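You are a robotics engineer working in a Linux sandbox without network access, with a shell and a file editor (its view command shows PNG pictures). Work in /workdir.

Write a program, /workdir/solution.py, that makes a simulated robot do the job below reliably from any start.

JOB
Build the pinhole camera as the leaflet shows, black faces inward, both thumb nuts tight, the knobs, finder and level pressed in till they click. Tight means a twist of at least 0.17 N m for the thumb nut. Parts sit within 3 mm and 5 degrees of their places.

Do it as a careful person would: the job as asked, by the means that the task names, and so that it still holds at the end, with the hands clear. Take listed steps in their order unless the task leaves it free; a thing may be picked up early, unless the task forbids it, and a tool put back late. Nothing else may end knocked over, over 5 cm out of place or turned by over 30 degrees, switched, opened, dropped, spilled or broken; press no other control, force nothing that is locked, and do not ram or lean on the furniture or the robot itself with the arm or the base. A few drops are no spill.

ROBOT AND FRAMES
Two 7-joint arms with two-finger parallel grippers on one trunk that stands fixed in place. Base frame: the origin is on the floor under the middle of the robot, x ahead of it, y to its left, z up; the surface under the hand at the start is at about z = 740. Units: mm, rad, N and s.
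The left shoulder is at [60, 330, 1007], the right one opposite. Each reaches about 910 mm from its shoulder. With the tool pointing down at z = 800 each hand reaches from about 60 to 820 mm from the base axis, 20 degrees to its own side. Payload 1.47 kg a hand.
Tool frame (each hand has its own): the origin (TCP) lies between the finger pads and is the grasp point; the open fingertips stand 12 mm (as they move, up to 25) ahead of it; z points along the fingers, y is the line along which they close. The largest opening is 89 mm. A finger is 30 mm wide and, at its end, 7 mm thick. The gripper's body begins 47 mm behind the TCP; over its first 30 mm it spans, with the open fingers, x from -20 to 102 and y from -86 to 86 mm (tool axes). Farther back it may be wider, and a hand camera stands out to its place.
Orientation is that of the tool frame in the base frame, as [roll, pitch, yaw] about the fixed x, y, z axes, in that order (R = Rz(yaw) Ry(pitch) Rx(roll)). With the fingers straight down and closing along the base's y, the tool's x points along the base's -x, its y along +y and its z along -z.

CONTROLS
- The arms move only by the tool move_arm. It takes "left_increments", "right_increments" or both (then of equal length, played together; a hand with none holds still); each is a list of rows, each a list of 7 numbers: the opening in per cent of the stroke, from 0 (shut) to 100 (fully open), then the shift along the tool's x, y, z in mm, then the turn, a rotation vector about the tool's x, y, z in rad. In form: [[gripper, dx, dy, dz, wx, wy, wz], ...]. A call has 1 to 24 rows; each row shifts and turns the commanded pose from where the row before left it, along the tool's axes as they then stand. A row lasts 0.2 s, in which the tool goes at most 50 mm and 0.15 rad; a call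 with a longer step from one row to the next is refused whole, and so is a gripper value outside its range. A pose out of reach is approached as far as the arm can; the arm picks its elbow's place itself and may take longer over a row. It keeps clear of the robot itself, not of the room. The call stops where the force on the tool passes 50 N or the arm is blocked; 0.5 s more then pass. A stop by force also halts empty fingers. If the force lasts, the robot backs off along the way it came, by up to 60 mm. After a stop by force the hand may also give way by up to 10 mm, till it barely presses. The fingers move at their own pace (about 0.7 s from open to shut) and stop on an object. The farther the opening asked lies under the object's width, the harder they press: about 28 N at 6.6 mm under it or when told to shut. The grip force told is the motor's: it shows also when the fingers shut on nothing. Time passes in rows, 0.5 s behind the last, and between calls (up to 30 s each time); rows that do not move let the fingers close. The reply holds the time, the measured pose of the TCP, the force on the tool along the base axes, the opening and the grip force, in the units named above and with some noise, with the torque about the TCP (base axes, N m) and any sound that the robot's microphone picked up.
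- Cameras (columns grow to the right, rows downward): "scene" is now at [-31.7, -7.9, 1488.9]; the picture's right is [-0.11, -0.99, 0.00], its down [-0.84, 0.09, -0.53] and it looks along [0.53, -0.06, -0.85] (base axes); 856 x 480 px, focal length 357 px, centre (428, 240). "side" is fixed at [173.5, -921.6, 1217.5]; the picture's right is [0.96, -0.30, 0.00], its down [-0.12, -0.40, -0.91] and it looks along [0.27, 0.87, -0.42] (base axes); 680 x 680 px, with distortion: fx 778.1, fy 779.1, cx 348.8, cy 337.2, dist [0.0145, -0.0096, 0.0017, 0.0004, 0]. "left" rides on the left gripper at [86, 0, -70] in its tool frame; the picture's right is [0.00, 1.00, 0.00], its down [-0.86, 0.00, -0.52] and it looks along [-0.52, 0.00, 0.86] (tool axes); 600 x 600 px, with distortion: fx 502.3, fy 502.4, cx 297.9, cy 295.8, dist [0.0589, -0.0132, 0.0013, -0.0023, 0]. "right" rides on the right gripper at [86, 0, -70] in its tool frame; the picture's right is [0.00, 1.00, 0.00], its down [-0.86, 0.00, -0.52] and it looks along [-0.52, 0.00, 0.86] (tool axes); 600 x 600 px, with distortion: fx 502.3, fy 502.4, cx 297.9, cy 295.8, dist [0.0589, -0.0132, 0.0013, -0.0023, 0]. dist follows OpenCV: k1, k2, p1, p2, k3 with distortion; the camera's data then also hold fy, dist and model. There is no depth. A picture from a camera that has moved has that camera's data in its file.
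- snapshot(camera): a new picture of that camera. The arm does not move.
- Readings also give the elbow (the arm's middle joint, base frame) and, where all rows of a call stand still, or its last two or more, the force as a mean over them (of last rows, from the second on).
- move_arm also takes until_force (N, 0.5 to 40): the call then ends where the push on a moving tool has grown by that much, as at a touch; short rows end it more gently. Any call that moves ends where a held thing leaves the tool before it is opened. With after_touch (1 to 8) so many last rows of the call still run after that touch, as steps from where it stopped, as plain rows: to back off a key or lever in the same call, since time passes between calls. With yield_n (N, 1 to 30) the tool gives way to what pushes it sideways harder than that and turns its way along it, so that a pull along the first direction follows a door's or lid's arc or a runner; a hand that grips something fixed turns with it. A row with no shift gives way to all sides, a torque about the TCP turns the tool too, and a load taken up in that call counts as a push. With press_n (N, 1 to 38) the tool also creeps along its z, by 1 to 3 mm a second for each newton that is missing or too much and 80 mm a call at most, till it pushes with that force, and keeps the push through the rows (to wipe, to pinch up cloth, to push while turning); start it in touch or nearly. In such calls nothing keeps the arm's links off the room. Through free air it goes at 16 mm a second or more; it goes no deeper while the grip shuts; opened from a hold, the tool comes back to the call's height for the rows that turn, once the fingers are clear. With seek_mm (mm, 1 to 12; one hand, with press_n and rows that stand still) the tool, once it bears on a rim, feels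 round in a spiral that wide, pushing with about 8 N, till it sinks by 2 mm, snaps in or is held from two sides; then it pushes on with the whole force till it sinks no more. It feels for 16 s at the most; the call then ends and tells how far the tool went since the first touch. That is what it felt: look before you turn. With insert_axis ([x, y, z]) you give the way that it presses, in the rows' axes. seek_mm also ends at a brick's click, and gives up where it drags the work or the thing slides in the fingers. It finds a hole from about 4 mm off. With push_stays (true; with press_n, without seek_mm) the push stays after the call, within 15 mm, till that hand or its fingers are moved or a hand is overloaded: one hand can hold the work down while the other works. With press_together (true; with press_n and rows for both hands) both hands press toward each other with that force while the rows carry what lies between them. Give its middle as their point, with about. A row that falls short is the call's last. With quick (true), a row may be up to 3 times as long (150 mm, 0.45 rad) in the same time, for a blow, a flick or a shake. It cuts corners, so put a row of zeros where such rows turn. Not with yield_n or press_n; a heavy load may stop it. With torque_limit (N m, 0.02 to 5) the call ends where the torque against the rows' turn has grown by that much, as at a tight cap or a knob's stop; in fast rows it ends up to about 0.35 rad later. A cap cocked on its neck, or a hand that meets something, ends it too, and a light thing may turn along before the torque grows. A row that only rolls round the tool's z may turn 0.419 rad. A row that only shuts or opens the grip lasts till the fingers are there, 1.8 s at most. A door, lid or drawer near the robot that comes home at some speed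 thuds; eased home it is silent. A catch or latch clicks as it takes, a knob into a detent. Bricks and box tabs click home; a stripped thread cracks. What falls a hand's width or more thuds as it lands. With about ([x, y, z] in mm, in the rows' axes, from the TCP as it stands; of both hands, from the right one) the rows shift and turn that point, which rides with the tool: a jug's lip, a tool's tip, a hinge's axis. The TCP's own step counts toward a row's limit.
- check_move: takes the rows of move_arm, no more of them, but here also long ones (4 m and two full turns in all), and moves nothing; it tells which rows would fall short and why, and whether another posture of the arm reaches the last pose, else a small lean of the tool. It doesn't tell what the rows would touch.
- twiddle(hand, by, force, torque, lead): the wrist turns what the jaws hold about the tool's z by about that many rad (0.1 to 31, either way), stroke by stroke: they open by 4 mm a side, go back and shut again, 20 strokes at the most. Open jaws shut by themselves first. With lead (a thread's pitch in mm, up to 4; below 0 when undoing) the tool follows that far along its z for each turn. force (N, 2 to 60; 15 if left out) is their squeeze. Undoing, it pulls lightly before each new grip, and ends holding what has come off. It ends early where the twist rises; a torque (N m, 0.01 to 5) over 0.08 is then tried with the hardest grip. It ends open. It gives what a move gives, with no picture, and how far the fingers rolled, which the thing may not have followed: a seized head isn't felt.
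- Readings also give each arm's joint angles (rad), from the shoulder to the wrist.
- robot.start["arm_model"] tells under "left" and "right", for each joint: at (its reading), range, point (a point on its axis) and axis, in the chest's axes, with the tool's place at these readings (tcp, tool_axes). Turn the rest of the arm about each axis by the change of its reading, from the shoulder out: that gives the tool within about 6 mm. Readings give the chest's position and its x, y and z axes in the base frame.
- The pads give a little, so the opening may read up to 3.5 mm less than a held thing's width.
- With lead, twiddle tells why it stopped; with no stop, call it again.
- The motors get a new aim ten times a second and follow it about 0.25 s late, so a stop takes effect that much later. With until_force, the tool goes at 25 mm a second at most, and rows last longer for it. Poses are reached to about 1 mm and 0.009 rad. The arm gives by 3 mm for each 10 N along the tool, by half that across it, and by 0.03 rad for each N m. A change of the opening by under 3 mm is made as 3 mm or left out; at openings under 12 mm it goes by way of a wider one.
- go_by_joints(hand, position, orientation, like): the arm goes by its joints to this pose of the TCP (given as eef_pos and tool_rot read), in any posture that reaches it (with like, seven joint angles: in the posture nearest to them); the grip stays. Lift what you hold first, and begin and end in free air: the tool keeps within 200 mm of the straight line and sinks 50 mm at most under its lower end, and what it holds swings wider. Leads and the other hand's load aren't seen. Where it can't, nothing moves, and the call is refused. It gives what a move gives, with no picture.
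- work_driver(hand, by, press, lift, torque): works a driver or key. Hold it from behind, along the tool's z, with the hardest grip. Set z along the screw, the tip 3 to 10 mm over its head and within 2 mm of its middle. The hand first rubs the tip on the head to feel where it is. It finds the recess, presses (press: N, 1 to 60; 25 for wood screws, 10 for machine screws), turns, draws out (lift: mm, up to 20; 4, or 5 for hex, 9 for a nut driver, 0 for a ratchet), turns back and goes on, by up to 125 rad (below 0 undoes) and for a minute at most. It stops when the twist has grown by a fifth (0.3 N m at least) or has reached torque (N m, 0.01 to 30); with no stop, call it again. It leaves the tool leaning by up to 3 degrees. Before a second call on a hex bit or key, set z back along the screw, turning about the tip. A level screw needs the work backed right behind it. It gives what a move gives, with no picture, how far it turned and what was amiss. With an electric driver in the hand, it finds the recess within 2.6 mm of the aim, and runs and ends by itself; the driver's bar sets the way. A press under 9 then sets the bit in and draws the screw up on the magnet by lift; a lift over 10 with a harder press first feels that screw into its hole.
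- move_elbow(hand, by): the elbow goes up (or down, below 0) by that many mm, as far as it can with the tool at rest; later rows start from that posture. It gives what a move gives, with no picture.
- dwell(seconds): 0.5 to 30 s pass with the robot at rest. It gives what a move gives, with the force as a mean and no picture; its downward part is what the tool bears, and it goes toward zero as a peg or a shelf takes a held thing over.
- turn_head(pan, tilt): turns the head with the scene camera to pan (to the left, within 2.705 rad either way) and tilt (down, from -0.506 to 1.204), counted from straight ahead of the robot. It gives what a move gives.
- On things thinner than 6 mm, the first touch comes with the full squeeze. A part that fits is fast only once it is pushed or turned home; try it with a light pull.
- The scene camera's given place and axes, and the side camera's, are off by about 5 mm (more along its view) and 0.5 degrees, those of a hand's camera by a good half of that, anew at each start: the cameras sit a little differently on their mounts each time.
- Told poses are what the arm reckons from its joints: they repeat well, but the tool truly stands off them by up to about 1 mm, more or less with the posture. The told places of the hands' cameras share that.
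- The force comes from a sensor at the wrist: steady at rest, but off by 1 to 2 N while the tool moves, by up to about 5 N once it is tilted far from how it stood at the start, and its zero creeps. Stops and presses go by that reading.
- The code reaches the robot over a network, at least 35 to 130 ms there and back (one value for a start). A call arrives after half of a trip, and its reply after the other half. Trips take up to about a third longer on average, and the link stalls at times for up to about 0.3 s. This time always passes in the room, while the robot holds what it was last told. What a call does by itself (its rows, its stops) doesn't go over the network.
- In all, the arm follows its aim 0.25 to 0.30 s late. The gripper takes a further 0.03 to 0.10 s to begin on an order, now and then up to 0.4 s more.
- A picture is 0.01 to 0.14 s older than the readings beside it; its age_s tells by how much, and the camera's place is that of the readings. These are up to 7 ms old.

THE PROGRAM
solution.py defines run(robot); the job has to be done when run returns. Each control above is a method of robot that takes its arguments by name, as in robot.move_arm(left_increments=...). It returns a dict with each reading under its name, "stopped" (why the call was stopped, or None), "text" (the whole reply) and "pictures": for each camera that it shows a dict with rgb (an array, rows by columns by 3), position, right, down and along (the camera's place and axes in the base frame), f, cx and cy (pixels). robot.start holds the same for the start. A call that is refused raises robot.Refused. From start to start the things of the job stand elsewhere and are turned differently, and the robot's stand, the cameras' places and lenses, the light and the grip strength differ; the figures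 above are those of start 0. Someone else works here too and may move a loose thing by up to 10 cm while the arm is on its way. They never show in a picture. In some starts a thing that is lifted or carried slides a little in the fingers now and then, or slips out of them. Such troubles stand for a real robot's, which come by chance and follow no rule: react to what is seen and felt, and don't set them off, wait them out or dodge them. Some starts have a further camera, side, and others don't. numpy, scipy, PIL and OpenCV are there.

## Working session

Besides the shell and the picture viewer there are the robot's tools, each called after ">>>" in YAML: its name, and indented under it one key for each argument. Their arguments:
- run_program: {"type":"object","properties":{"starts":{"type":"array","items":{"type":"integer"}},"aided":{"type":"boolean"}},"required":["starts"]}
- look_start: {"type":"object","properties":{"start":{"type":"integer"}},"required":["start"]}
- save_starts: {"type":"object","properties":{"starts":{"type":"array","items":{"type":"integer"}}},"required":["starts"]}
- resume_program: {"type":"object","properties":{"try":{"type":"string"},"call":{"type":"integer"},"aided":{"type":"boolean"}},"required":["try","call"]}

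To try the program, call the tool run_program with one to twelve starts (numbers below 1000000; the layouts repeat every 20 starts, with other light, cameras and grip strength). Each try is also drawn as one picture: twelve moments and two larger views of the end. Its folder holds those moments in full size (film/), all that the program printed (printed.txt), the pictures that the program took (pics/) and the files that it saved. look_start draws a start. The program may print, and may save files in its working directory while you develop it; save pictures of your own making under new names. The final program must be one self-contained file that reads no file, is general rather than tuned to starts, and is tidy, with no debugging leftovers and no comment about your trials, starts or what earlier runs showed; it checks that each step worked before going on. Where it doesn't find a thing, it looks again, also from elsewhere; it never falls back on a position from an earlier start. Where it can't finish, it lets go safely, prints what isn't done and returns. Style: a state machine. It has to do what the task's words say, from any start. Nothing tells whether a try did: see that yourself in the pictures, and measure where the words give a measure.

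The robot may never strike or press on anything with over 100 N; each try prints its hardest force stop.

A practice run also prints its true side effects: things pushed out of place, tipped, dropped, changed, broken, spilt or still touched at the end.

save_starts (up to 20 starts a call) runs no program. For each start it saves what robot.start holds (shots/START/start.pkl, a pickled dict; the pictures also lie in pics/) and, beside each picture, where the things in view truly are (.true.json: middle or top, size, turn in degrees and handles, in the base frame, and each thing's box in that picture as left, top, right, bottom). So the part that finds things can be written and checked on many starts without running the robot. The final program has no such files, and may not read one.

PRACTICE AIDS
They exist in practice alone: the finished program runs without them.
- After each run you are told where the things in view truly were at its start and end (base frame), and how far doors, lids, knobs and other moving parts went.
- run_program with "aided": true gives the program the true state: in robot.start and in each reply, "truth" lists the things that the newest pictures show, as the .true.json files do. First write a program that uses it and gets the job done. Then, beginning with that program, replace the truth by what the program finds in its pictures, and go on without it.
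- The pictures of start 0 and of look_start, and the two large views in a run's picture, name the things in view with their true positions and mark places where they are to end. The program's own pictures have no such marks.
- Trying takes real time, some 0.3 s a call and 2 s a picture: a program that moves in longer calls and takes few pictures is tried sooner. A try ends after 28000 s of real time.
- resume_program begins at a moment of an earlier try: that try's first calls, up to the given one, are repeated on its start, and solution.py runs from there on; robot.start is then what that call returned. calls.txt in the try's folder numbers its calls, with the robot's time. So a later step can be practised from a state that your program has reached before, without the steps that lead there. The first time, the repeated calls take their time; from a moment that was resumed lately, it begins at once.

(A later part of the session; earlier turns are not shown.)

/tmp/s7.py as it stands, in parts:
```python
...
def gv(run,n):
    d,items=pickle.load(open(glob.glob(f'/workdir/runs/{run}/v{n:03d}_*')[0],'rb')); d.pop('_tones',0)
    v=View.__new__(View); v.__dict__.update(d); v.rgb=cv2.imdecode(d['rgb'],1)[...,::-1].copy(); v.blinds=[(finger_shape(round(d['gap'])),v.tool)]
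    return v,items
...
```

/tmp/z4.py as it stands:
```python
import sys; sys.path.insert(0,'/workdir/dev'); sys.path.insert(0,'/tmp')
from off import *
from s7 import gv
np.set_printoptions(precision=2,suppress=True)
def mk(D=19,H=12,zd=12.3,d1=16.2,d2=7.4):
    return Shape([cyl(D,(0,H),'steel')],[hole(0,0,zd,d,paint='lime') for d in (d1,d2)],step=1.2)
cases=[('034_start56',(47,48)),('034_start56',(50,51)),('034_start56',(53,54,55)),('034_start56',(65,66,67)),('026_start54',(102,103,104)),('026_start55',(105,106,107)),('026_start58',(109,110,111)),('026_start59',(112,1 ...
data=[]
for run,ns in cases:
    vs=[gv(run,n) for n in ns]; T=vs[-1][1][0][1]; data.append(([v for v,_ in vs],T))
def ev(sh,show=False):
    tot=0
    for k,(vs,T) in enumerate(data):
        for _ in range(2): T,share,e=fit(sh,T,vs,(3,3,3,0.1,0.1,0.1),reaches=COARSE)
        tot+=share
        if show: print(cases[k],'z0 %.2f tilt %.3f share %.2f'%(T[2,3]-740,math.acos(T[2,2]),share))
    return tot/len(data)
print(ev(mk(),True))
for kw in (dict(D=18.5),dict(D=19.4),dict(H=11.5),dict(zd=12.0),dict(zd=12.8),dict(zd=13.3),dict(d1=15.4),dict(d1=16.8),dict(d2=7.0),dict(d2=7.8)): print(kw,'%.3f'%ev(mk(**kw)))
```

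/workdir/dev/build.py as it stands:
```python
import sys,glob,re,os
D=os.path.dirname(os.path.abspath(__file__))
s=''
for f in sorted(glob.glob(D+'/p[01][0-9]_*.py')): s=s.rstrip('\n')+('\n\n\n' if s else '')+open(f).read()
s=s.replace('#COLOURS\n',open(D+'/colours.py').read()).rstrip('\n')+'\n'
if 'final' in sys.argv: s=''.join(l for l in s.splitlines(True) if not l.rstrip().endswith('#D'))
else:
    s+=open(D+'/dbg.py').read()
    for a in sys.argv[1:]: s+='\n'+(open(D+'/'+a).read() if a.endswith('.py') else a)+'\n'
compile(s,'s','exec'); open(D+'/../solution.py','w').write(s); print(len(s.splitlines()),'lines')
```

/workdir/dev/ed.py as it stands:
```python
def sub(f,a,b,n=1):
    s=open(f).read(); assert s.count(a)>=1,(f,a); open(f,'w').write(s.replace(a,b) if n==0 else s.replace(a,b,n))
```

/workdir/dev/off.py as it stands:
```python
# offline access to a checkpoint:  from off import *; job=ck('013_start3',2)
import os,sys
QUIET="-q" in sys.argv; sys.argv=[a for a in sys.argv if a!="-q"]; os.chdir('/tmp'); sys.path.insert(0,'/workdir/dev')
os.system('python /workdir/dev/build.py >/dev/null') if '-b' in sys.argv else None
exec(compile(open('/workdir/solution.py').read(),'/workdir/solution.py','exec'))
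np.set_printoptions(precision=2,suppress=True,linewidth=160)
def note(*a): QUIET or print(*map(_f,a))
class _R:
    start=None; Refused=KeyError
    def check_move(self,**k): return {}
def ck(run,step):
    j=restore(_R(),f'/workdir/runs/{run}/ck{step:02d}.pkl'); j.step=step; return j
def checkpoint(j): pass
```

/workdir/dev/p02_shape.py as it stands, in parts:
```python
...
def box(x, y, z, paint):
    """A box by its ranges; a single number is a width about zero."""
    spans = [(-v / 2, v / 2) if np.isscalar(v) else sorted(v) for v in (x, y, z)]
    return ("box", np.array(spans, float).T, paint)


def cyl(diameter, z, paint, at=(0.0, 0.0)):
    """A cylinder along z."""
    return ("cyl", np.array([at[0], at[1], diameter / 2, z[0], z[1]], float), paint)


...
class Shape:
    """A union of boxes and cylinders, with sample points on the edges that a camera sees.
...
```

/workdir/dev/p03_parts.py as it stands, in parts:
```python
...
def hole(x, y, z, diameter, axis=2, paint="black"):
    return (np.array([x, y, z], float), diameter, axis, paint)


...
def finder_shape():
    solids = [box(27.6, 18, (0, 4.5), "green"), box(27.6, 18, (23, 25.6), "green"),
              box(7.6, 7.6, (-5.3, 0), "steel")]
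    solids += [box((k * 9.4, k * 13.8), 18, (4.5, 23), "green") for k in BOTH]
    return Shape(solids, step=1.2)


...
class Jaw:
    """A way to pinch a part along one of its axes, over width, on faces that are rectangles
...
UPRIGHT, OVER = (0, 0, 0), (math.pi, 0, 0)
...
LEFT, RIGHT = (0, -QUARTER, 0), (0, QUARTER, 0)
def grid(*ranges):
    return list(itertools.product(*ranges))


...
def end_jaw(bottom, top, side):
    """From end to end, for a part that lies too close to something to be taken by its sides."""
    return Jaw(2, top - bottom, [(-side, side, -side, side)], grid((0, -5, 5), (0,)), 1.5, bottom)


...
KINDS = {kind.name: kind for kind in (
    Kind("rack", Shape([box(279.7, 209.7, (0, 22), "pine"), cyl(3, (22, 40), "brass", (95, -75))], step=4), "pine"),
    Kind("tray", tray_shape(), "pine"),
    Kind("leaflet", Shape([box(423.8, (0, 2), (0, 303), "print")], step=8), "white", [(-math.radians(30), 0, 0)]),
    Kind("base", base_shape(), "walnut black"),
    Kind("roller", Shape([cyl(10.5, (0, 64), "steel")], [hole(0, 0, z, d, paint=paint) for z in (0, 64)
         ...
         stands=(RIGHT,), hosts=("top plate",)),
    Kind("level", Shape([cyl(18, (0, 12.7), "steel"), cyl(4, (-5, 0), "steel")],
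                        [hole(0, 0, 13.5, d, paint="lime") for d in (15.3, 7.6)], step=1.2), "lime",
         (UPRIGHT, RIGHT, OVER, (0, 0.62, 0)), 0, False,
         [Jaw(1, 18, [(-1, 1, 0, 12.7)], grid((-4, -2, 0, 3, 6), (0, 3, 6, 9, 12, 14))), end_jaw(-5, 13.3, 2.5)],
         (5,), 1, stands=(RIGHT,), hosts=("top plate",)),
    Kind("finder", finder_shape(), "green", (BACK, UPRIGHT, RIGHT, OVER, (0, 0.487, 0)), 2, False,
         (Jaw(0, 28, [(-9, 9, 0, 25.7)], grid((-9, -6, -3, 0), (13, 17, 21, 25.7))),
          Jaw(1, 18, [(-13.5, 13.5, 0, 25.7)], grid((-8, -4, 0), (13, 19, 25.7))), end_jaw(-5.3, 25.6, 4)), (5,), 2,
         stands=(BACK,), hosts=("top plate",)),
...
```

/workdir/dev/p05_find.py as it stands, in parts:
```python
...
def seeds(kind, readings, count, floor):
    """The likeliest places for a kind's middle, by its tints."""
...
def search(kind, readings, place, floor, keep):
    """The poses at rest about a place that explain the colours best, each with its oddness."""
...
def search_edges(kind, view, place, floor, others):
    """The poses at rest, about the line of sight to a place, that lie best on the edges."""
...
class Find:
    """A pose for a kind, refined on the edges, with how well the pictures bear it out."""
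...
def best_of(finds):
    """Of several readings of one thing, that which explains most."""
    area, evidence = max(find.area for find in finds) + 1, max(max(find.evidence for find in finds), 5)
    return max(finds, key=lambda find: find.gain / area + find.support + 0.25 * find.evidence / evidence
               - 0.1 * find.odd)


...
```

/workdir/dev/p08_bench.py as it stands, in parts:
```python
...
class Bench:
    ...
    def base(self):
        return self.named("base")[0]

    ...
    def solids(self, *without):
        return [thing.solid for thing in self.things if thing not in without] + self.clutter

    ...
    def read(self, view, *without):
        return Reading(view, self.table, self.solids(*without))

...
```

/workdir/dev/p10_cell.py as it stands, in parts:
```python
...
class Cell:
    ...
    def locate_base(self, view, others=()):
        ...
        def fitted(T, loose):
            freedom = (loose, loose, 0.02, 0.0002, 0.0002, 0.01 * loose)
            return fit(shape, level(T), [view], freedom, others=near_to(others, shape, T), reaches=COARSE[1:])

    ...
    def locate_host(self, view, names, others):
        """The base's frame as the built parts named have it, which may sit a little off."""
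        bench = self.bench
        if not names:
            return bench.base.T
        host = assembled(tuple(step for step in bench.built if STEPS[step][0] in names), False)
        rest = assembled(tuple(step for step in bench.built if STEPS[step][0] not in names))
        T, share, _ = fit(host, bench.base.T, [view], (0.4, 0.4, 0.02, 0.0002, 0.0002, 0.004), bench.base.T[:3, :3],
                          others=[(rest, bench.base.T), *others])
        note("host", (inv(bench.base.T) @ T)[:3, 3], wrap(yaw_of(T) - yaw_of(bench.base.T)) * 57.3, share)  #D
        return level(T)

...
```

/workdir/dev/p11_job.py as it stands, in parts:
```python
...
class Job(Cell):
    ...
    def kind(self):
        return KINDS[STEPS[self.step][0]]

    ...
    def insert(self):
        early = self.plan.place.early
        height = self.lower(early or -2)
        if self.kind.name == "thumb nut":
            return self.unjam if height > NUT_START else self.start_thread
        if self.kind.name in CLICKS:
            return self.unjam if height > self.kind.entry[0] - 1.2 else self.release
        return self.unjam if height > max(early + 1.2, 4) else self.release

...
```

```bash
cd /workdir/dev; export OMP_NUM_THREADS=1; python - <<'E'
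s=open('/tmp/z4.py').read()
s=s[:s.index("print(ev(mk(),True))")]+'''
p=dict(D=18.8,H=11.6,zd=12.6,d1=16.2,d2=7.7); best=ev(mk(**p))
for step in (0.3,0.2):
    for k in p:
        for d in (step,-step):
            while True:
                q=dict(p); q[k]=round(q[k]+d,2); e=ev(mk(**q))
                if e>best+1e-3: p,best=q,e
                else: break
print(p,best); ev(mk(**p),True)
'''
open('/tmp/z4.py','w').write(s)
E
timeout 500 python /tmp/z4.py -q; sed -n 60,150p p02_shape.py; cat p08_bench.py | sed -n 60,217p
```

```text
{'D': 18.6, 'H': 11.8, 'zd': 12.6, 'd1': 15.7, 'd2': 7.7} 0.6368805320832495
('034_start56', (47, 48)) z0 8.52 tilt 0.662 share 0.68
('034_start56', (50, 51)) z0 8.45 tilt 0.675 share 0.69
('034_start56', (53, 54, 55)) z0 8.49 tilt 0.659 share 0.73
('034_start56', (65, 66, 67)) z0 6.85 tilt 0.652 share 0.44
('026_start54', (102, 103, 104)) z0 6.41 tilt 0.020 share 0.54
('026_start55', (105, 106, 107)) z0 6.89 tilt 0.013 share 0.66
('026_start58', (109, 110, 111)) z0 7.21 tilt 0.013 share 0.64
('026_start59', (112, 113, 114)) z0 5.78 tilt 0.006 share 0.63
('026_start62', (105, 106, 107)) z0 6.53 tilt 0.015 share 0.62
('034_start56', (41, 42)) z0 9.19 tilt 0.015 share 0.73
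        self.tangents = np.vstack([e[1] for e in edges])

    def _solid_edges(self):
        e = np.eye(3)
        for k, span in enumerate(self.boxes):
            for a, i, j in itertools.product(range(3), (0, 1), (0, 1)):
                b, c = (a + 1) % 3, (a + 2) % 3
                if span[1, a] - span[0, a] > 1.2:
                    corner = span[i, b] * e[b] + span[j, c] * e[c]
                    P, D = segment(corner + span[0, a] * e[a], corner + span[1, a] * e[a],
                                   self.step)
                    yield P, D, (2 * i - 1) * e[b], (2 * j - 1) * e[c], self.paints[k]
        for k, (x, y, r, z0, z1) in enumerate(self.cyls):
            for z, way in ((z0, -UP), (z1, UP)):
                P, D = circle((x, y, z), r, self.step * 0.8)
                yield P, D, way, cross(D, UP), self.paints[len(self.boxes) + k]

    def _real(self, P, D, n1, n2, paint):
        """Drops the samples that are buried or lie on a flat seam between like colours."""
        outer, side1, side2 = (self.paint_at(P + 0.08 * d) for d in (n1 + n2, n1 - n2, n2 - n1))
        seam = (outer < 0) & ((side1 == paint) | (side2 == paint))
        buried = (side1 >= 0) & (side2 >= 0)
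        return P[~seam & ~buried], D[~seam & ~buried]

    def skin(self):
        """Points spread over the surface, with their normals (scaled by area) and paints."""
        size = self.hi - self.lo
        step = math.sqrt(2 * (size @ np.roll(size, 1)) / 700)
        parts = [(P, N, np.full(len(P), paint)) for P, N, paint in self._faces(step)]
        P, N, paints = (np.concatenate(column) for column in zip(*parts))
        for centre, diameter, _, paint in self.discs:
            paints[np.linalg.norm(P - centre, axis=1) < diameter / 2] = PAINT[paint]
        keep = self.paint_at(P + 0.05 * unit(N)) < 0
        return P[keep], N[keep], paints[keep]

    @property
    def centroid(self):
        return np.average(self.skin[0], 0, np.linalg.norm(self.skin[1], axis=1))

    def _faces(self, step):
        def cells(lo, hi):
            n = max(1, int(round((hi - lo) / step)))
            return lo + (np.arange(n) + 0.5) * (hi - lo) / n, (hi - lo) / n

        for k, span in enumerate(self.boxes):
            for a, side in itertools.product(range(3), (0, 1)):
                b, c = (a + 1) % 3, (a + 2) % 3
                (u, du), (v, dv) = cells(*span[:, b]), cells(*span[:, c])
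                P = np.zeros((len(u) * len(v), 3))
                P[:, a], P[:, b], P[:, c] = span[side, a], np.repeat(u, len(v)), np.tile(v, len(u))
                if min(du, dv) > 0.5:
                    yield P, np.tile(np.eye(3)[a] * (2 * side - 1) * du * dv, (len(P), 1)), self.paints[k]
        for k, (x, y, r, z0, z1) in enumerate(self.cyls, len(self.boxes)):
            ring, along = circle((x, y, 0), r, step)
            heights, dz = cells(z0, z1)
            for z in heights:
                yield ring + z * UP, cross(along, UP) * dz * 2 * math.pi * r / len(ring), self.paints[k]
            radii, dr = cells(0, r)
            for radius, (z, way) in itertools.product(radii, ((z0, -UP), (z1, UP))):
                P = circle((x, y, z), radius, step)[0]
                yield P, np.tile(way * dr * 2 * math.pi * radius / len(P), (len(P), 1)), self.paints[k]

    def placed(self, T):
        """The solids and discs of this shape under a pose made of quarter turns about z."""
        solids = []
        for kind, data, paint in self.solids:
            if kind == "box":
                solids.append((kind, np.sort(apply(T, data), 0), paint))
            else:
                x, y, z = apply(T, (data[0], data[1], 0))
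                solids.append((kind, np.array([x, y, data[2], data[3] + z, data[4] + z]), paint))
        discs = [(apply(T, c), d, int(np.abs(T[:3, axis]).argmax()), paint)
                 for c, d, axis, paint in self.discs]
        return solids, discs, [apply(T, line) for line in self.lines]

    def lowest(self, R):
        """How far the shape reaches under its origin when turned by R."""
        down = -R[2]
        depths = [np.maximum(self.boxes[:, 0] * down, self.boxes[:, 1] * down).sum(1),
                  self.cyls[:, :2] @ down[:2] + self.cyls[:, 2] * norm(down[:2])
                  + np.maximum(self.cyls[:, 3] * down[2], self.cyls[:, 4] * down[2])]
        return float(np.concatenate(depths).max())

    def paint_at(self, P):
        """The paint of the solid that holds each point, or -1."""
        Q = P[:, None]
        inside = [((Q > self.boxes[:, 0]) & (Q < self.boxes[:, 1])).all(2),
                  (((Q[..., :2] - self.cyls[:, :2]) ** 2).sum(2) < self.cyls[:, 2] ** 2)
                  & (Q[..., 2] > self.cyls[:, 3]) & (Q[..., 2] < self.cyls[:, 4])]
        inside = np.hstack(inside)
    def base(self):
        return self.named("base")[0]

    def build(self, step):
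        """Notes that a step is done: from now on its part belongs to the base."""
        self.built.append(step)
        self.base.kind = Kind("base", assembled(tuple(self.built)), "walnut black pine")

    def named(self, *names):
        return [thing for thing in self.things if thing.kind.name in names]

    def holder_of(self, thing):
        return min(self.named(*SLOTS), key=lambda holder: norm(holder.middle - thing.middle))

    def solids(self, *without):
        return [thing.solid for thing in self.things if thing not in without] + self.clutter

    def floor(self, places, without=()):
        """The height of the table, a holder or the camera's top at places (x, y)."""
        z = np.full(np.shape(places)[:-1], TABLE)
        tops = [(holder.T, holder.kind.shape.boxes[0, 1]) for holder in self.named(*SLOTS) if holder not in without]
        if self.named("base") and self.base not in without:
            closed = any(STEPS[step][0] == "top plate" for step in self.built)
            tops.append((self.base.T, (90, 28, LID) if closed else (90, 40, DECK)))
        for T, top in tops:
            z = z + top[2] * (np.abs((places - T[:2, 3]) @ T[:2, :2]) < top[:2]).all(-1)
        return z

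    def read(self, view, *without):
        return Reading(view, self.table, self.solids(*without))

    def finds(self, kind, readings, places, keep=3, without=()):
        """What is found of a kind at places, the best first."""
        found, floor = [], functools.partial(self.floor, without=without)
        for place in places:
            near = [r for r in readings if r.view.within(r.view.project(place), -kind.shape.radius)]
            if near:
                found.append(best_of([Find(kind, T, near, self.solids(*without), odd=odd)
                                      for T, odd in search(kind, near, place, floor, keep)]))
        distinct = []
        for find in sorted(found, key=lambda find: -find.merit):
            room = np.sort(kind.shape.hi - kind.shape.lo)[1] * 0.7
            if find.merit > FOUND and all(norm(find.middle - other.middle) > room for other in distinct):
                distinct.append(find)
        return distinct

    def add(self, kind, T, readings):
        self.things.append(Thing(kind, T))
        for reading in readings:
            reading.cover(kind.shape, T, grow=1.0)
        return self.things[-1]

    def missing(self, name):
        wanted = sum(part == name for step, (part, _) in enumerate(STEPS) if step not in self.built)
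        return (wanted if KINDS[name].jaws else 1) - len(self.named(name))

    def seek(self, name, readings, least=FOUND):
        """Adds the things of a kind that aren't known yet, as far as the readings show them."""
        kind, count = KINDS[name], self.missing(name)
        if count > 0:
            sought = loaded(kind) if name in SLOTS else kind
            finds = self.finds(sought, readings, seeds(kind, readings, count + 3 + len(self.mistakes), self.floor))
            if kind.jaws:
                finds = [find for find in finds if find.evidence > 0 and margin_in(self.table, find.middle[:2]) > 3]
            for find in finds:
                find.merit -= 0.35 * sum(kind is other and norm(find.middle - place) < 25
                                         for other, place in self.mistakes)
            for find in sorted(finds, key=lambda find: -find.merit)[:count]:
                if find.merit > least:
                    note("seek", name, find.middle, find.T[2, 2], find.merit, find.purity, find.support)  #D
                    thing = self.add(kind, find.T, readings)
                    if name in SLOTS:
                        self.unpack(thing, readings)

    def seek_leaflet(self, readings):
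        """Adds the leaflet, which faces the robot, by its outline in the last reading."""
        kind, view = KINDS["leaflet"], readings[-1].view
        tried = [snapped(kind.shape, pose((x, y, TABLE + 1), rot((yaw - QUARTER) * UP) @ kind.rests[0]), view, 160, count=55)
                 for x, y, _ in seeds(kind, readings, 3, self.floor) for yaw in np.linspace(-0.24, 0.24, 7)]
        finds = [Find(kind, T, readings) for _, T in sorted(tried, key=lambda item: -item[0])[:4]]
        for find in sorted(finds, key=lambda find: -find.merit)[:1]:
            note("seek leaflet", find.T[:3, 3], yaw_of(find.T), find.merit, find.purity, find.support)  #D
            if find.merit > FOUND:
                self.add(kind, find.T, readings)
                self.add(PROP, level(find.T), readings)

    def refind(self, thing, views, thorough):
        """Finds a known thing again in close views; if thorough, however it lies and is turned."""
        kind, shape, others, view = thing.kind, thing.kind.shape, self.solids(thing), views[0]
        readings, near = [self.read(each, thing) for each in views], near_to(others, shape, thing.T)
        middle = thing.middle + nudge(shape, thing.T, readings[0], 8, 9)
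        middle = view.on_level(view.project(middle), thing.middle[2])
        finds = [Find(kind, T, readings, others) for T in (thing.T, snap(shape, thing.T, view, 10, near))]
        finds.append(Find(kind, pose(middle - thing.middle) @ thing.T, readings, others, odd=True))
        if thorough and not thing.slotted:
            finds += self.finds(kind, readings, [middle], 10, (thing,))
        best = best_of(finds)
        if thorough and kind.name in SMALL:
            centre = apply(best.T, shape.centroid)
            best = best_of([best] + [Find(kind, T, readings, others, odd)
                                     for T, odd in search_edges(kind, view, centre, self.floor(centre[:2]), near)])
        if thorough and best.support < 0.75 and not thing.slotted:
            sight = (view.eye - best.middle) / (view.eye - best.middle)[2]
            starts = [finds[-1].T] + [pose(lift * sight) @ best.T for lift in (0, 9, 18)]
            leaning = best_of([Find(kind, T, readings, others, lean=0.2) for T in starts])
            note("leaning", best.support, leaning.support, apart(best.T, leaning.T))  #D
            sunk = leaning.T[2, 3] - shape.lowest(leaning.T[:3, :3]) < TABLE - 2.5
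            best = leaning if leaning.support > best.support + 0.12 and not sunk else best
        if thorough and (kind.spin == 1 or abs(best.T[2, 2]) < 0.9 and not kind.ends_alike):
            centre = apply(best.T, shape.centroid)
            about = snap(shape, pose(centre) @ turn(z=math.pi) @ pose(-centre) @ best.T, view, 6, near)
            best = told_apart(best, Find(kind, about, readings, others), readings, near)
        if thorough and kind.name == "thumb nut" and abs(best.T[2, 2]) > 0.9:
            if any(boss_up(best.T, each) for each in views) != (best.T[2, 2] < 0):
                best = Find(kind, best.T @ shift(z=shape.hi[2]) @ turn(x=math.pi), readings, others)
        self.doubt = best  #D
        sure = best.merit > SURE and best.evidence > 2 or best.support > (0.38 if thing.slotted else 0.7)
        return best if sure else None

    def unpack(self, holder, readings):
        """Adds the parts in a holder's slots."""
        slots = [(KINDS[name], slot) for name, slot in SLOTS[holder.kind.name]]
        holder.T = max((level(holder.T), level(holder.T) @ turn(z=math.pi)), key=lambda T: sum(
            total_score(kind.shape, [T @ slot], readings)[0, 0] for kind, slot in slots))
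        for kind, slot in slots:
            find = Find(kind, holder.T @ slot, readings, [holder.solid])
            if kind.name not in LOOSE or find.purity > -0.3 and find.support > 0.45:
                self.add(kind, holder.T @ slot, readings).slotted = True

    def survey(self, views, head, names):
        """Reads pictures from above, and one from the head, for the leaflet and the kinds named."""
        readings = [Reading(view) for view in views + [head]]
        if self.table is None:
            self.table = table_outline(readings)
        for reading in readings:
            reading.keep_to(self.table)
            for shape, T in self.solids():
                reading.cover(shape, T, grow=1.0)
        self.seek_leaflet(readings)
        for name in names:
            if name == SMALL[0] and not self.clutter:
                self.mark_clutter(readings)
            known = len(self.things)
            self.seek(name, readings[:-1])
            for thing in self.things[known:]:
                readings[-1].cover(*thing.solid, grow=10.0)

    def mark_clutter(self, readings):
        for reading in readings:
            for place, radius in clutter_in(reading):
                if all(shape.distance(apply(inv(T), (*place, TABLE + 5))[None])[0] > 25
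                       for shape, T in self.solids()):
                    shape = Shape([cyl(2 * min(radius, 60), (0, 100), "print")], step=30)
                    self.clutter.append((shape, shift(*place, TABLE)))
        for reading, solid in itertools.product(readings, self.clutter):
            reading.cover(*solid)
```

```bash
cd /workdir/dev; export OMP_NUM_THREADS=1; mkdir -p old7; cp p*.py old7/; python - <<'E'
from ed import sub
f='p03_parts.py'
sub(f,'''Shape([cyl(18, (0, 12.7), "steel"), cyl(4, (-5, 0), "steel")],
                        [hole(0, 0, 13.5, d, paint="lime") for d in (15.3, 7.6)], step=1.2), "lime",
         (UPRIGHT, RIGHT, OVER, (0, 0.62, 0)), 0, False,
         [Jaw(1, 18, [(-1, 1, 0, 12.7)], grid((-4, -2, 0, 3, 6), (0, 3, 6, 9, 12, 14))), end_jaw(-5, 13.3, 2.5)],
         (5,), 1,''','''Shape([cyl(18.8, (0, 11.8), "steel"), cyl(4.4, (-6.3, 0), "steel")],
                        [hole(0, 0, 12.6, d, paint="lime") for d in (15.8, 7.7)], step=1.2), "lime",
         (UPRIGHT, RIGHT, OVER, (0, 0.66, 0)), 0, False,
         [Jaw(1, 19, [(-1, 1, 0, 12)], grid((-4, -2, 0, 3, 6), (0, 3, 6, 9, 12, 14))), end_jaw(-6.5, 12, 2.5)],
         (6.5,), 1,''')
sub(f,'box(7.6, 7.6, (-5.3, 0), "steel")','box(7.8, 7.8, (-6.5, 0), "steel")')
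sub(f,'end_jaw(-5.3, 25.6, 4)), (5,), 2,','end_jaw(-6.7, 25.6, 4)), (7,), 2,')
sub('p10_cell.py','freedom = (loose, loose, 0.02, 0.0002, 0.0002, 0.01 * loose)','freedom = (loose, loose, 0.6, 0.0002, 0.0002, 0.01 * loose)')
sub('p10_cell.py','(0.4, 0.4, 0.02, 0.0002, 0.0002, 0.004)','(0.4, 0.4, 0.6, 0.0002, 0.0002, 0.004)')
sub('p11_job.py','height > self.kind.entry[0] - 1.2 else','height > self.kind.entry[0] - 2.4 else')
E
python build.py; sed -n 1,236p p05_find.py; python pv.py 034_start56 110 140 147 -full
```

```text
2840 lines
# ---------------------------------------------------------------- finding things by colour

#COLOURS
LEVELS, STRAY, VOID = 64, 0.4, -1


def hues(linear, mat):
    """Log ratios of red and blue to green, and log brightness, all against the mat's colour."""
    logs = np.log(linear / mat + 0.05)
    return np.stack([logs[..., 0] - logs[..., 1], logs[..., 2] - logs[..., 1], logs[..., 1]], -1)


def mat_colour(rgb):
    pixels = LINEAR[rgb[::4, ::4]].reshape(-1, 3)
    r, g, b = pixels.T
    green = (g > 1.25 * r) & (g > 1.05 * b) & (g > 0.02)
    return np.median(pixels[green], 0) if green.sum() > 200 else np.array([0.10, 0.17, 0.11])


class Reading:
    """A view read by its colours, against a backdrop of the table and the things already known."""

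    def __init__(self, view, table=None, solids=()):
        self.view = view
        r, g, b = (view.rgb.astype(np.int32) * LEVELS >> 8).transpose(2, 0, 1)
        cells = (r * LEVELS + g) * LEVELS + b
        present = np.bincount(cells.ravel(), minlength=LEVELS ** 3) > 0
        self.cells = (np.cumsum(present) - 1).astype(np.uint16)[cells]
        colours = (np.column_stack(np.unravel_index(np.flatnonzero(present), (LEVELS,) * 3)) + 0.5) / LEVELS
        features = hues(colours ** 2.2, mat_colour(view.rgb))[:, None]
        self.odds = np.zeros((len(colours), len(PAINT)), np.float32)
        for name, blobs in COLOURS.items():
            share, middle, spread = np.hsplit(np.array(blobs), (1, 4))
            density = np.exp(-0.5 * (((features - middle) / spread) ** 2).sum(2)) / spread.prod(1)
            self.odds[:, PAINT[name]] = density @ share[:, 0] / STRAY
        rows, columns = np.mgrid[0:view.size[1]:2, 0:view.size[0]:2]
        self.rays = view.rays(np.stack([columns, rows], -1)).astype(np.float32)
        self.depth = (TABLE - view.eye[2]) / np.minimum(self.rays[..., 2], -1e-3)
        self.ground = (view.eye[:2] + self.rays[..., :2] * self.depth[..., None]).astype(np.float32)
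        self.paint = np.zeros(self.depth.shape, np.int8)
        for shape, T in view.blinds:
            self.cover(shape, T, VOID)
        if table is not None:
            self.keep_to(table)
        for shape, T in solids:
            self.cover(shape, T)

    def keep_to(self, table):
        self.paint[(self.paint == PAINT["mat"]) & (margin_in(table, self.ground) < 0)] = VOID

    def cover(self, shape, T, paint=None, grow=0.0):
        """Adds a solid to the backdrop."""
        corners = apply(T, list(itertools.product(*zip(shape.lo - grow, shape.hi + grow))))
        pixels = np.clip(self.view.project(corners) / 2, -4, 1e4)
        (u0, v0), (u1, v1) = np.maximum(pixels.min(0) - 3, 0).astype(int), pixels.max(0).astype(int) + 5
        for top in range(v0, min(v1, len(self.rays)), 40):
            window = np.s_[top:min(top + 40, v1), u0:u1]
            rays = self.rays[window]
            if rays.size:
                far, paints = shape.cast(apply(inv(T), self.view.eye), rays.reshape(-1, 3) @ T[:3, :3], grow)
                far, paints = far.reshape(rays.shape[:2]), paints.reshape(rays.shape[:2])
                nearer = far < self.depth[window]
                self.depth[window][nearer] = far[nearer]
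                paints = np.where(paints == PAINT["print"], VOID, paints)
                self.paint[window][nearer] = paints[nearer] if paint is None else paint

    def _gain(self, cells, paint, behind):
        own, other = self.odds[cells, paint], self.odds[cells, behind]
        return (own - other - 0.5) / (own + other + 1)

    def gains(self, paints):
        """At half size, how much better than the backdrop one of paints explains each pixel."""
        gain = np.max([self._gain(self.cells[::2, ::2], paint, self.paint) for paint in paints], 0)
        return np.where(self.paint == VOID, 0, gain).astype(np.float32)

    def unexplained(self):
        return (self.odds[self.cells[::2, ::2], self.paint] < 0.3) & (self.paint == PAINT["mat"])

    def vote(self, shape, A, B):
        """In pixels, how much better the colours bear out pose B of a shape than A, where the two differ."""
        corners = self.view.project(np.vstack([apply(T, shape.points) for T in (A, B)]))
        (u0, v0), (u1, v1) = np.clip([corners.min(0) - 3, corners.max(0) + 3], 0, self.view.size - 1).astype(int)
        v, u = np.mgrid[v0:v1 + 1, u0:u1 + 1]
        rays, behind, paints = self.view.rays(np.stack([u, v], -1)).reshape(-1, 3), self.paint[v // 2, u // 2], []
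        for T in (A, B):
            far, paint = (a.reshape(u.shape) for a in shape.cast(apply(inv(T), self.view.eye), rays @ T[:3, :3]))
            paints.append(np.where(far < self.depth[v // 2, u // 2], paint, behind))
        differ = (paints[0] != paints[1]) & (behind != VOID)
        differ = cv2.morphologyEx(differ.astype(np.uint8), cv2.MORPH_OPEN, np.ones((4, 4), np.uint8)) > 0
        first, second = (self.odds[self.cells[v, u], paint][differ] for paint in paints)
        return float(((second - first) / (first + second + 1)).sum())

    def score(self, shape, poses, thin=1, swell=1.0):
        """For each pose of a shape: the gain summed over its picture, and that picture's area.
        Steel counts only where it faces up: elsewhere it mirrors what lies around it."""
        view = self.view
        P, N, paints = (column[::thin] for column in shape.skin)
        P = shape.middle + swell * (P - shape.middle)
        local = inv(view.T) @ poses
        C = (local[:, :3, :3] @ P.T + local[:, :3, 3:]).astype(np.float32)
        eyes = -(local[:, :3, 3:].transpose(0, 2, 1) @ local[:, :3, :3])[:, 0]
        facing = (eyes @ N.T - (N * P).sum(1)) * thin * swell ** 2
        owner, point = np.nonzero((facing > 0) & (C[:, 2] > 20))
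        x, y, z = C[owner, :, point].T
        pixels = np.rint(np.stack(view.bend(x / z, y / z), -1) * view.focal + view.centre).astype(int)
        inside = view.within(pixels, 0)
        u, v = np.clip(pixels, 0, view.size - 1).T
        behind = self.paint[v // 2, u // 2]
        counts = inside & (behind != VOID) & (behind != paints[point]) & (z < self.depth[v // 2, u // 2] + 6)
        counts &= (paints[point] != PAINT["steel"]) | ((poses[:, 2, :3] @ unit(N).T)[owner, point] > 0.5)
        area = counts * facing[owner, point] * view.focal.prod() / z ** 3
        gain = self._gain(self.cells[v, u], paints[point], behind)
        return np.array([np.bincount(owner, weights, len(poses)) for weights in (gain * area, area)])


def margin_in(outline, points):
    """How far inside a convex outline points lie."""
    sides = unit(np.roll(outline, -1, 0) - outline)
    inward = np.column_stack([-sides[:, 1], sides[:, 0]]).astype(np.float32)
    return (points @ inward.T - (outline * inward).sum(1).astype(np.float32)).min(-1)


def table_outline(readings):
    """The convex outline of the mat that the readings show."""
    points = []
    for reading in readings:
        mat = (reading.odds[reading.cells[::2, ::2], PAINT["mat"]] > 20) & (reading.paint != VOID)
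        mat = cv2.morphologyEx(mat.astype(np.uint8), cv2.MORPH_OPEN, np.ones((5, 5), np.uint8))
        points.append(reading.ground[(mat > 0) & (np.abs(reading.ground) < 1500).all(2)])
    hull = cv2.convexHull(np.vstack(points))
    return cv2.approxPolyDP(hull, 6, True)[:, 0].astype(float)


def seeds(kind, readings, count, floor):
    """The likeliest places for a kind's middle, by its tints."""
    found = []
    size = np.sort(kind.shape.hi - kind.shape.lo)
    height = kind.shape.lowest(kind.rests[0]) + kind.rests[0][2] @ kind.shape.middle
    for reading in readings:
        scale = reading.view.focal[0] / 2 / np.median(reading.depth)
        sigma = max(0.8, 0.2 * math.sqrt(size[1] * size[2]) * scale)
        small = min(1.0, 3 / sigma)
        gain = cv2.resize(np.maximum(reading.gains(kind.tints), -0.15), None, fx=small, fy=small,
                          interpolation=cv2.INTER_AREA)
        gain = cv2.GaussianBlur(gain, (0, 0), sigma * small)
        wide = int(3 * sigma * small) | 1
        rows, columns = np.nonzero((gain >= cv2.dilate(gain, np.ones((wide, wide), np.uint8))) & (gain > 0.04))
        pixels = (np.column_stack([columns, rows]) + 0.5) * 2 / small - 1
        cells = tuple(np.minimum(pixels, reading.view.size - 1).T[::-1].astype(int) // 2)
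        behind = reading.view.eye + reading.rays[cells] * reading.depth[cells][:, None]
        under = np.minimum(floor(behind[:, :2]), behind[:, 2] + 8)
        found += zip(gain[rows, columns], reading.view.on_level(pixels, np.maximum(under, TABLE) + height))
    chosen = []
    for _, place in sorted(found, key=lambda item: -item[0]):
        if len(chosen) < count and all(norm(place - other) > 0.7 * size[1] for other in chosen):
            chosen.append(place)
    return chosen


def total_score(shape, poses, readings, thin=1, swell=1.0):
    return sum(reading.score(shape, np.asarray(poses), thin, swell) for reading in readings)


def nudge(shape, T, reading, span=16.0, count=17):
    """The shift across the line of sight that lays a shape best on its colours."""
    steps = np.linspace(-span, span, count)
    grid = np.array(list(itertools.product(steps, steps))) @ reading.view.T[:3, :2].T
    return grid[reading.score(shape, np.array([pose(d) @ T for d in grid]))[0].argmax()]


def search(kind, readings, place, floor, keep):
    """The poses at rest about a place that explain the colours best, each with its oddness."""
    shape, turns, states, rests = kind.shape, [], [], []
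    for number, rest in enumerate(kind.rests):
        on_end = abs(rest[2, 2]) > 0.99
        count = 1 if kind.spin == 0 and on_end else 16
        turns.append(pose((0, 0, shape.lowest(rest) + rest[2] @ shape.middle), rest) @ pose(-shape.middle))
        for k in range(count // 2 if kind.spin == 2 and on_end else count):
            states.append((place[0], place[1], 2 * math.pi * k / count))
            rests.append(number)
    turns, states, rests = np.array(turns), np.array(states), np.array(rests)

    def poses(states, turns):
        T = np.tile(np.eye(4), states.shape[:-1] + (1, 1))
        T[..., 0, 0] = T[..., 1, 1] = np.cos(states[..., 2])
        T[..., 1, 0], T[..., 0, 1] = np.sin(states[..., 2]), -np.sin(states[..., 2])
        T[..., :2, 3], T[..., 2, 3] = states[..., :2], floor(states[..., :2])
        return T @ turns

    moves = np.vstack([np.zeros(3), np.eye(3), -np.eye(3)]) * (0.22 * shape.radius, 0.22 * shape.radius, 0.25)
    for sweep in range(14):
        axes = poses(states, np.eye(4))[:, :3, :3]
        trials = states[:, None] + 0.79 ** sweep * moves @ axes.transpose(0, 2, 1)
        gain = total_score(shape, poses(trials, turns[rests, None]).reshape(-1, 4, 4), readings,
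                           5 if sweep < 4 else 3 if sweep < 9 else 1)[0].reshape(len(states), -1)
        states, gain = trials[np.arange(len(states)), gain.argmax(1)], gain.max(1)
        firsts, others = [], []
        for k in np.argsort(0.15 * (rests >= kind.usual) * np.abs(gain) - gain):
            kin = [j for j in firsts + others if rests[j] == rests[k]]
            if all(abs(wrap(states[k, 2] - states[j, 2])) > 0.15 for j in kin):
                (firsts if len(kin) < keep // 5 else others).append(k)
        chosen = (firsts + others)[:max(keep, int(len(states) * 0.75))]
        states, rests = states[chosen], rests[chosen]
    return list(zip(poses(states, turns[rests]), rests >= kind.usual))[:keep]


def search_edges(kind, view, place, floor, others):
    """The poses at rest, about the line of sight to a place, that lie best on the edges."""
    shape = kind.shape
    for number, rest in enumerate(kind.rests):
        centre = view.on_level(view.project(place), floor + shape.lowest(rest) + rest[2] @ shape.centroid)
        yaws = np.arange(1 if kind.spin == 0 and abs(rest[2, 2]) > 0.99 else 24) * math.pi / 12
        tried = [snapped(shape, pose(centre, rot(yaw * UP) @ rest) @ pose(-shape.centroid), view, 5, others, count=17)
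                 for yaw in yaws]
        for _, T in sorted(tried, key=lambda item: -item[0])[:4]:
            yield T, number >= kind.usual


class Find:
    """A pose for a kind, refined on the edges, with how well the pictures bear it out."""

    def __init__(self, kind, T, readings, others=(), odd=False, lean=0.002):
        shape, views = kind.shape, [reading.view for reading in readings]
        loose = max(3.0, 0.05 * shape.radius)
        self.kind, self.odd = kind, odd
        self.T, self.support, self.evidence = fit(
            shape, T, views, (loose, loose, 0.01 + 20 * lean, lean, lean, 2 * loose / shape.radius),
            others=near_to(others, shape, T), reaches=COARSE if loose > 4 else COARSE[1:])
        self.middle = apply(self.T, shape.middle)
        self.gain, self.area = total_score(shape, [self.T], readings)[:, 0]
        gain, area = total_score(shape, [self.T], readings, swell=1.35)[:, 0]
        self.purity = self.gain / max(self.area, 30)
        self.halo = (gain - self.gain) / max(area - self.area, 30)
        self.merit = self.purity + self.support - 0.6 * max(self.halo + 0.4, 0)
```

View /workdir/v/a.png

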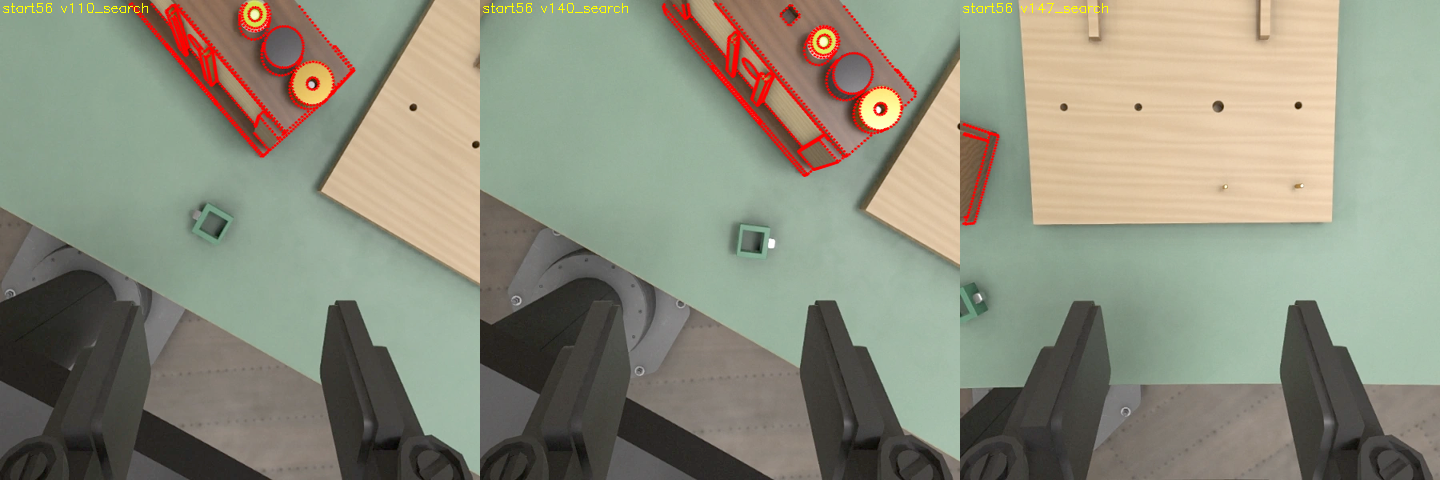

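```bash
cd /workdir/dev; export OMP_NUM_THREADS=1; sed -n 237,289p p05_find.py; grep -n "^FOUND\|^SMALL\|^LOOSE\|CLEAR" p0*.py | head; cat > /tmp/z5.py <<'E'
import sys; sys.path.insert(0,'/workdir/dev'); sys.path.insert(0,'/tmp')
from off import *
from s7 import gv
np.set_printoptions(precision=2,suppress=True)
j=ck('034_start56',17); b=j.bench; b.things=[t for t in b.things if t.kind.name!='finder']; kind=KINDS['finder']
for n in (89,110,140):
    view,items=gv('034_start56',n); b.base.T=items[-1][1]; r=b.read(view)
    S=seeds(kind,[r],4,b.floor); print(n,np.array(S))
    for T,odd in search(kind,[r],S[0],b.floor,3):
        f=Find(kind,T,[r],b.solids(),odd=odd); print('   ',f.middle,f.T[2,:3],'merit %.2f pur %.2f sup %.2f ev %.1f gain %.0f'%(f.merit,f.purity,f.support,f.evidence,f.gain))
    t=time.time()
    fs=[Find(kind,T,[r],b.solids(),odd) for T,odd in search_edges(kind,view,S[0],740,[])]; f=best_of(fs)
    print('  edges',f.middle,f.T[2,:3],'merit %.2f pur %.2f sup %.2f ev %.1f gain %.0f'%(f.merit,f.purity,f.support,f.evidence,f.gain),time.time()-t)
E
python /tmp/z5.py -q
```

```text
def near_to(solids, shape, T, within=90.0):
    middle = apply(T, shape.middle)
    return [(other, U) for other, U in solids
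            if other.distance(apply(inv(U), middle)[None])[0] < shape.radius + within]


def best_of(finds):
    """Of several readings of one thing, that which explains most."""
    area, evidence = max(find.area for find in finds) + 1, max(max(find.evidence for find in finds), 5)
    return max(finds, key=lambda find: find.gain / area + find.support + 0.25 * find.evidence / evidence
               - 0.1 * find.odd)


def told_apart(first, second, readings, others):
    """Of two finds that look much alike, that whose own edges and colours, which the other lacks, are seen."""
    if abs(first.merit - second.merit) > 0.25:
        return best_of([first, second])
    reach, width = (3, 1.5) if first.kind.spin else (4, 7.0)
    finds, shares = (first, second), [0.0, 0.0]
    for reading in readings:
        tracks = [Track(reading.view, find.kind.shape, find.T, others, reach) for find in finds]
        for k in (0, 1) if all(len(track.P) for track in tracks) else ():
            own = np.linalg.norm(tracks[k].pixels[:, None] - tracks[1 - k].pixels, axis=2).min(1) > reach + 2
            shares[k] += (tracks[k].match(finds[k].T, width)[2][own] - 0.3).sum()
    votes = sum(reading.vote(first.kind.shape, first.T, second.T) for reading in readings)
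    note("told apart", shares, second.support - first.support, votes)  #D
    lead = shares[1] - shares[0] + 100 * (second.support - first.support) + votes / 25
    return second if lead > 0 else first


def boss_up(T, view):
    """Whether a thumb nut that lies flat shows the shade of its boss on its upper face."""
    face = [[(r * math.cos(a), r * math.sin(a), 14 if T[2, 2] > 0 else 3.3) for r in np.arange(4, 11, 0.5)]
            for a in np.arange(48) * math.pi / 24]
    tones = cv2.remap(view.rgb[..., :2].mean(2), view.project(apply(T, face)).astype(np.float32), None, cv2.INTER_LINEAR)
    tones = sum(np.roll(tones, k, 0) for k in range(7)) + 1
    banks = np.minimum(np.maximum.accumulate(tones, 1), np.maximum.accumulate(tones[:, ::-1], 1)[:, ::-1])
    return (tones / banks).min() < 0.8


def clutter_in(reading):
    """Round stand-ins for the large things in a picture that nothing known explains."""
    cell, corner = 4.0, np.array([0.0, -1000.0])
    rows, columns = np.mgrid[0:300, 0:500]
    ground = np.dstack([corner[0] + cell * rows, corner[1] + cell * columns, np.full(rows.shape, TABLE)])
    seen = cv2.remap(reading.unexplained().astype(np.uint8),
                     (reading.view.project(ground) / 2).astype(np.float32), None, cv2.INTER_NEAREST)
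    large = cv2.morphologyEx(seen, cv2.MORPH_OPEN, cv2.getStructuringElement(cv2.MORPH_ELLIPSE, (11, 11)))
    for outline in cv2.findContours(large, cv2.RETR_EXTERNAL, cv2.CHAIN_APPROX_SIMPLE)[0]:
        (column, row), radius = cv2.minEnclosingCircle(outline)
        yield corner + cell * np.array([row, column]), cell * radius


p08_bench.py:3:LOOSE = ("front panel", "end block", "film roll", "finder", "level", "thumb nut", "knob")
p08_bench.py:4:SMALL = ("finder", "level", "thumb nut", "knob")
p08_bench.py:5:FOUND, SURE, CLEAR = 0.65, 0.9, 1.15
89 [[ 387.95 -222.86  749.  ]]
    [ 383.62 -227.71  756.01] [-0.47  0.    0.88] merit 0.73 pur 0.54 sup 0.34 ev 0.7 gain 1356
    [ 377.82 -227.22  756.01] [-0.47  0.    0.88] merit 0.81 pur 0.57 sup 0.36 ev 2.1 gain 1386
    [ 383.01 -225.86  756.01] [-0.47  0.    0.88] merit 0.76 pur 0.46 sup 0.39 ev 2.8 gain 1113
  edges [ 380.17 -224.74  749.  ] [-0. -1. -0.] merit 1.57 pur 0.94 sup 0.63 ev 11.3 gain 1047 0.6608772277832031
110 [[ 386.63 -182.16  749.  ]]
    [ 377.55 -185.83  756.01] [-0.47  0.    0.88] merit 0.73 pur 0.58 sup 0.29 ev 0.0 gain 1399
    [ 381.51 -184.13  756.01] [-0.47 -0.    0.88] merit 0.74 pur 0.54 sup 0.30 ev -0.1 gain 1360
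    [ 378.24 -185.98  756.01] [-0.47 -0.    0.88] merit 0.69 pur 0.58 sup 0.35 ev 1.3 gain 1378
  edges [ 379.89 -183.7   749.  ] [-0. -1.  0.] merit 1.71 pur 0.96 sup 0.76 ev 14.9 gain 1001 0.6947460174560547
140 [[ 376.21 -191.21  749.  ]]
    [ 380.41 -182.23  756.05] [0. 0. 1.] merit 0.76 pur 0.59 sup 0.56 ev 4.8 gain 1213
    [ 378.92 -182.55  756.01] [-0.47  0.    0.88] merit 0.74 pur 0.50 sup 0.43 ev 4.1 gain 1211
    [ 383.69 -181.34  753.8 ] [-1. -0.  0.] merit 0.75 pur 0.58 sup 0.53 ev 5.5 gain 1160
  edges [ 382.05 -187.67  749.  ] [ 0. -1. -0.] merit 1.47 pur 0.81 sup 0.66 ev 12.5 gain 926 0.5358085632324219
```

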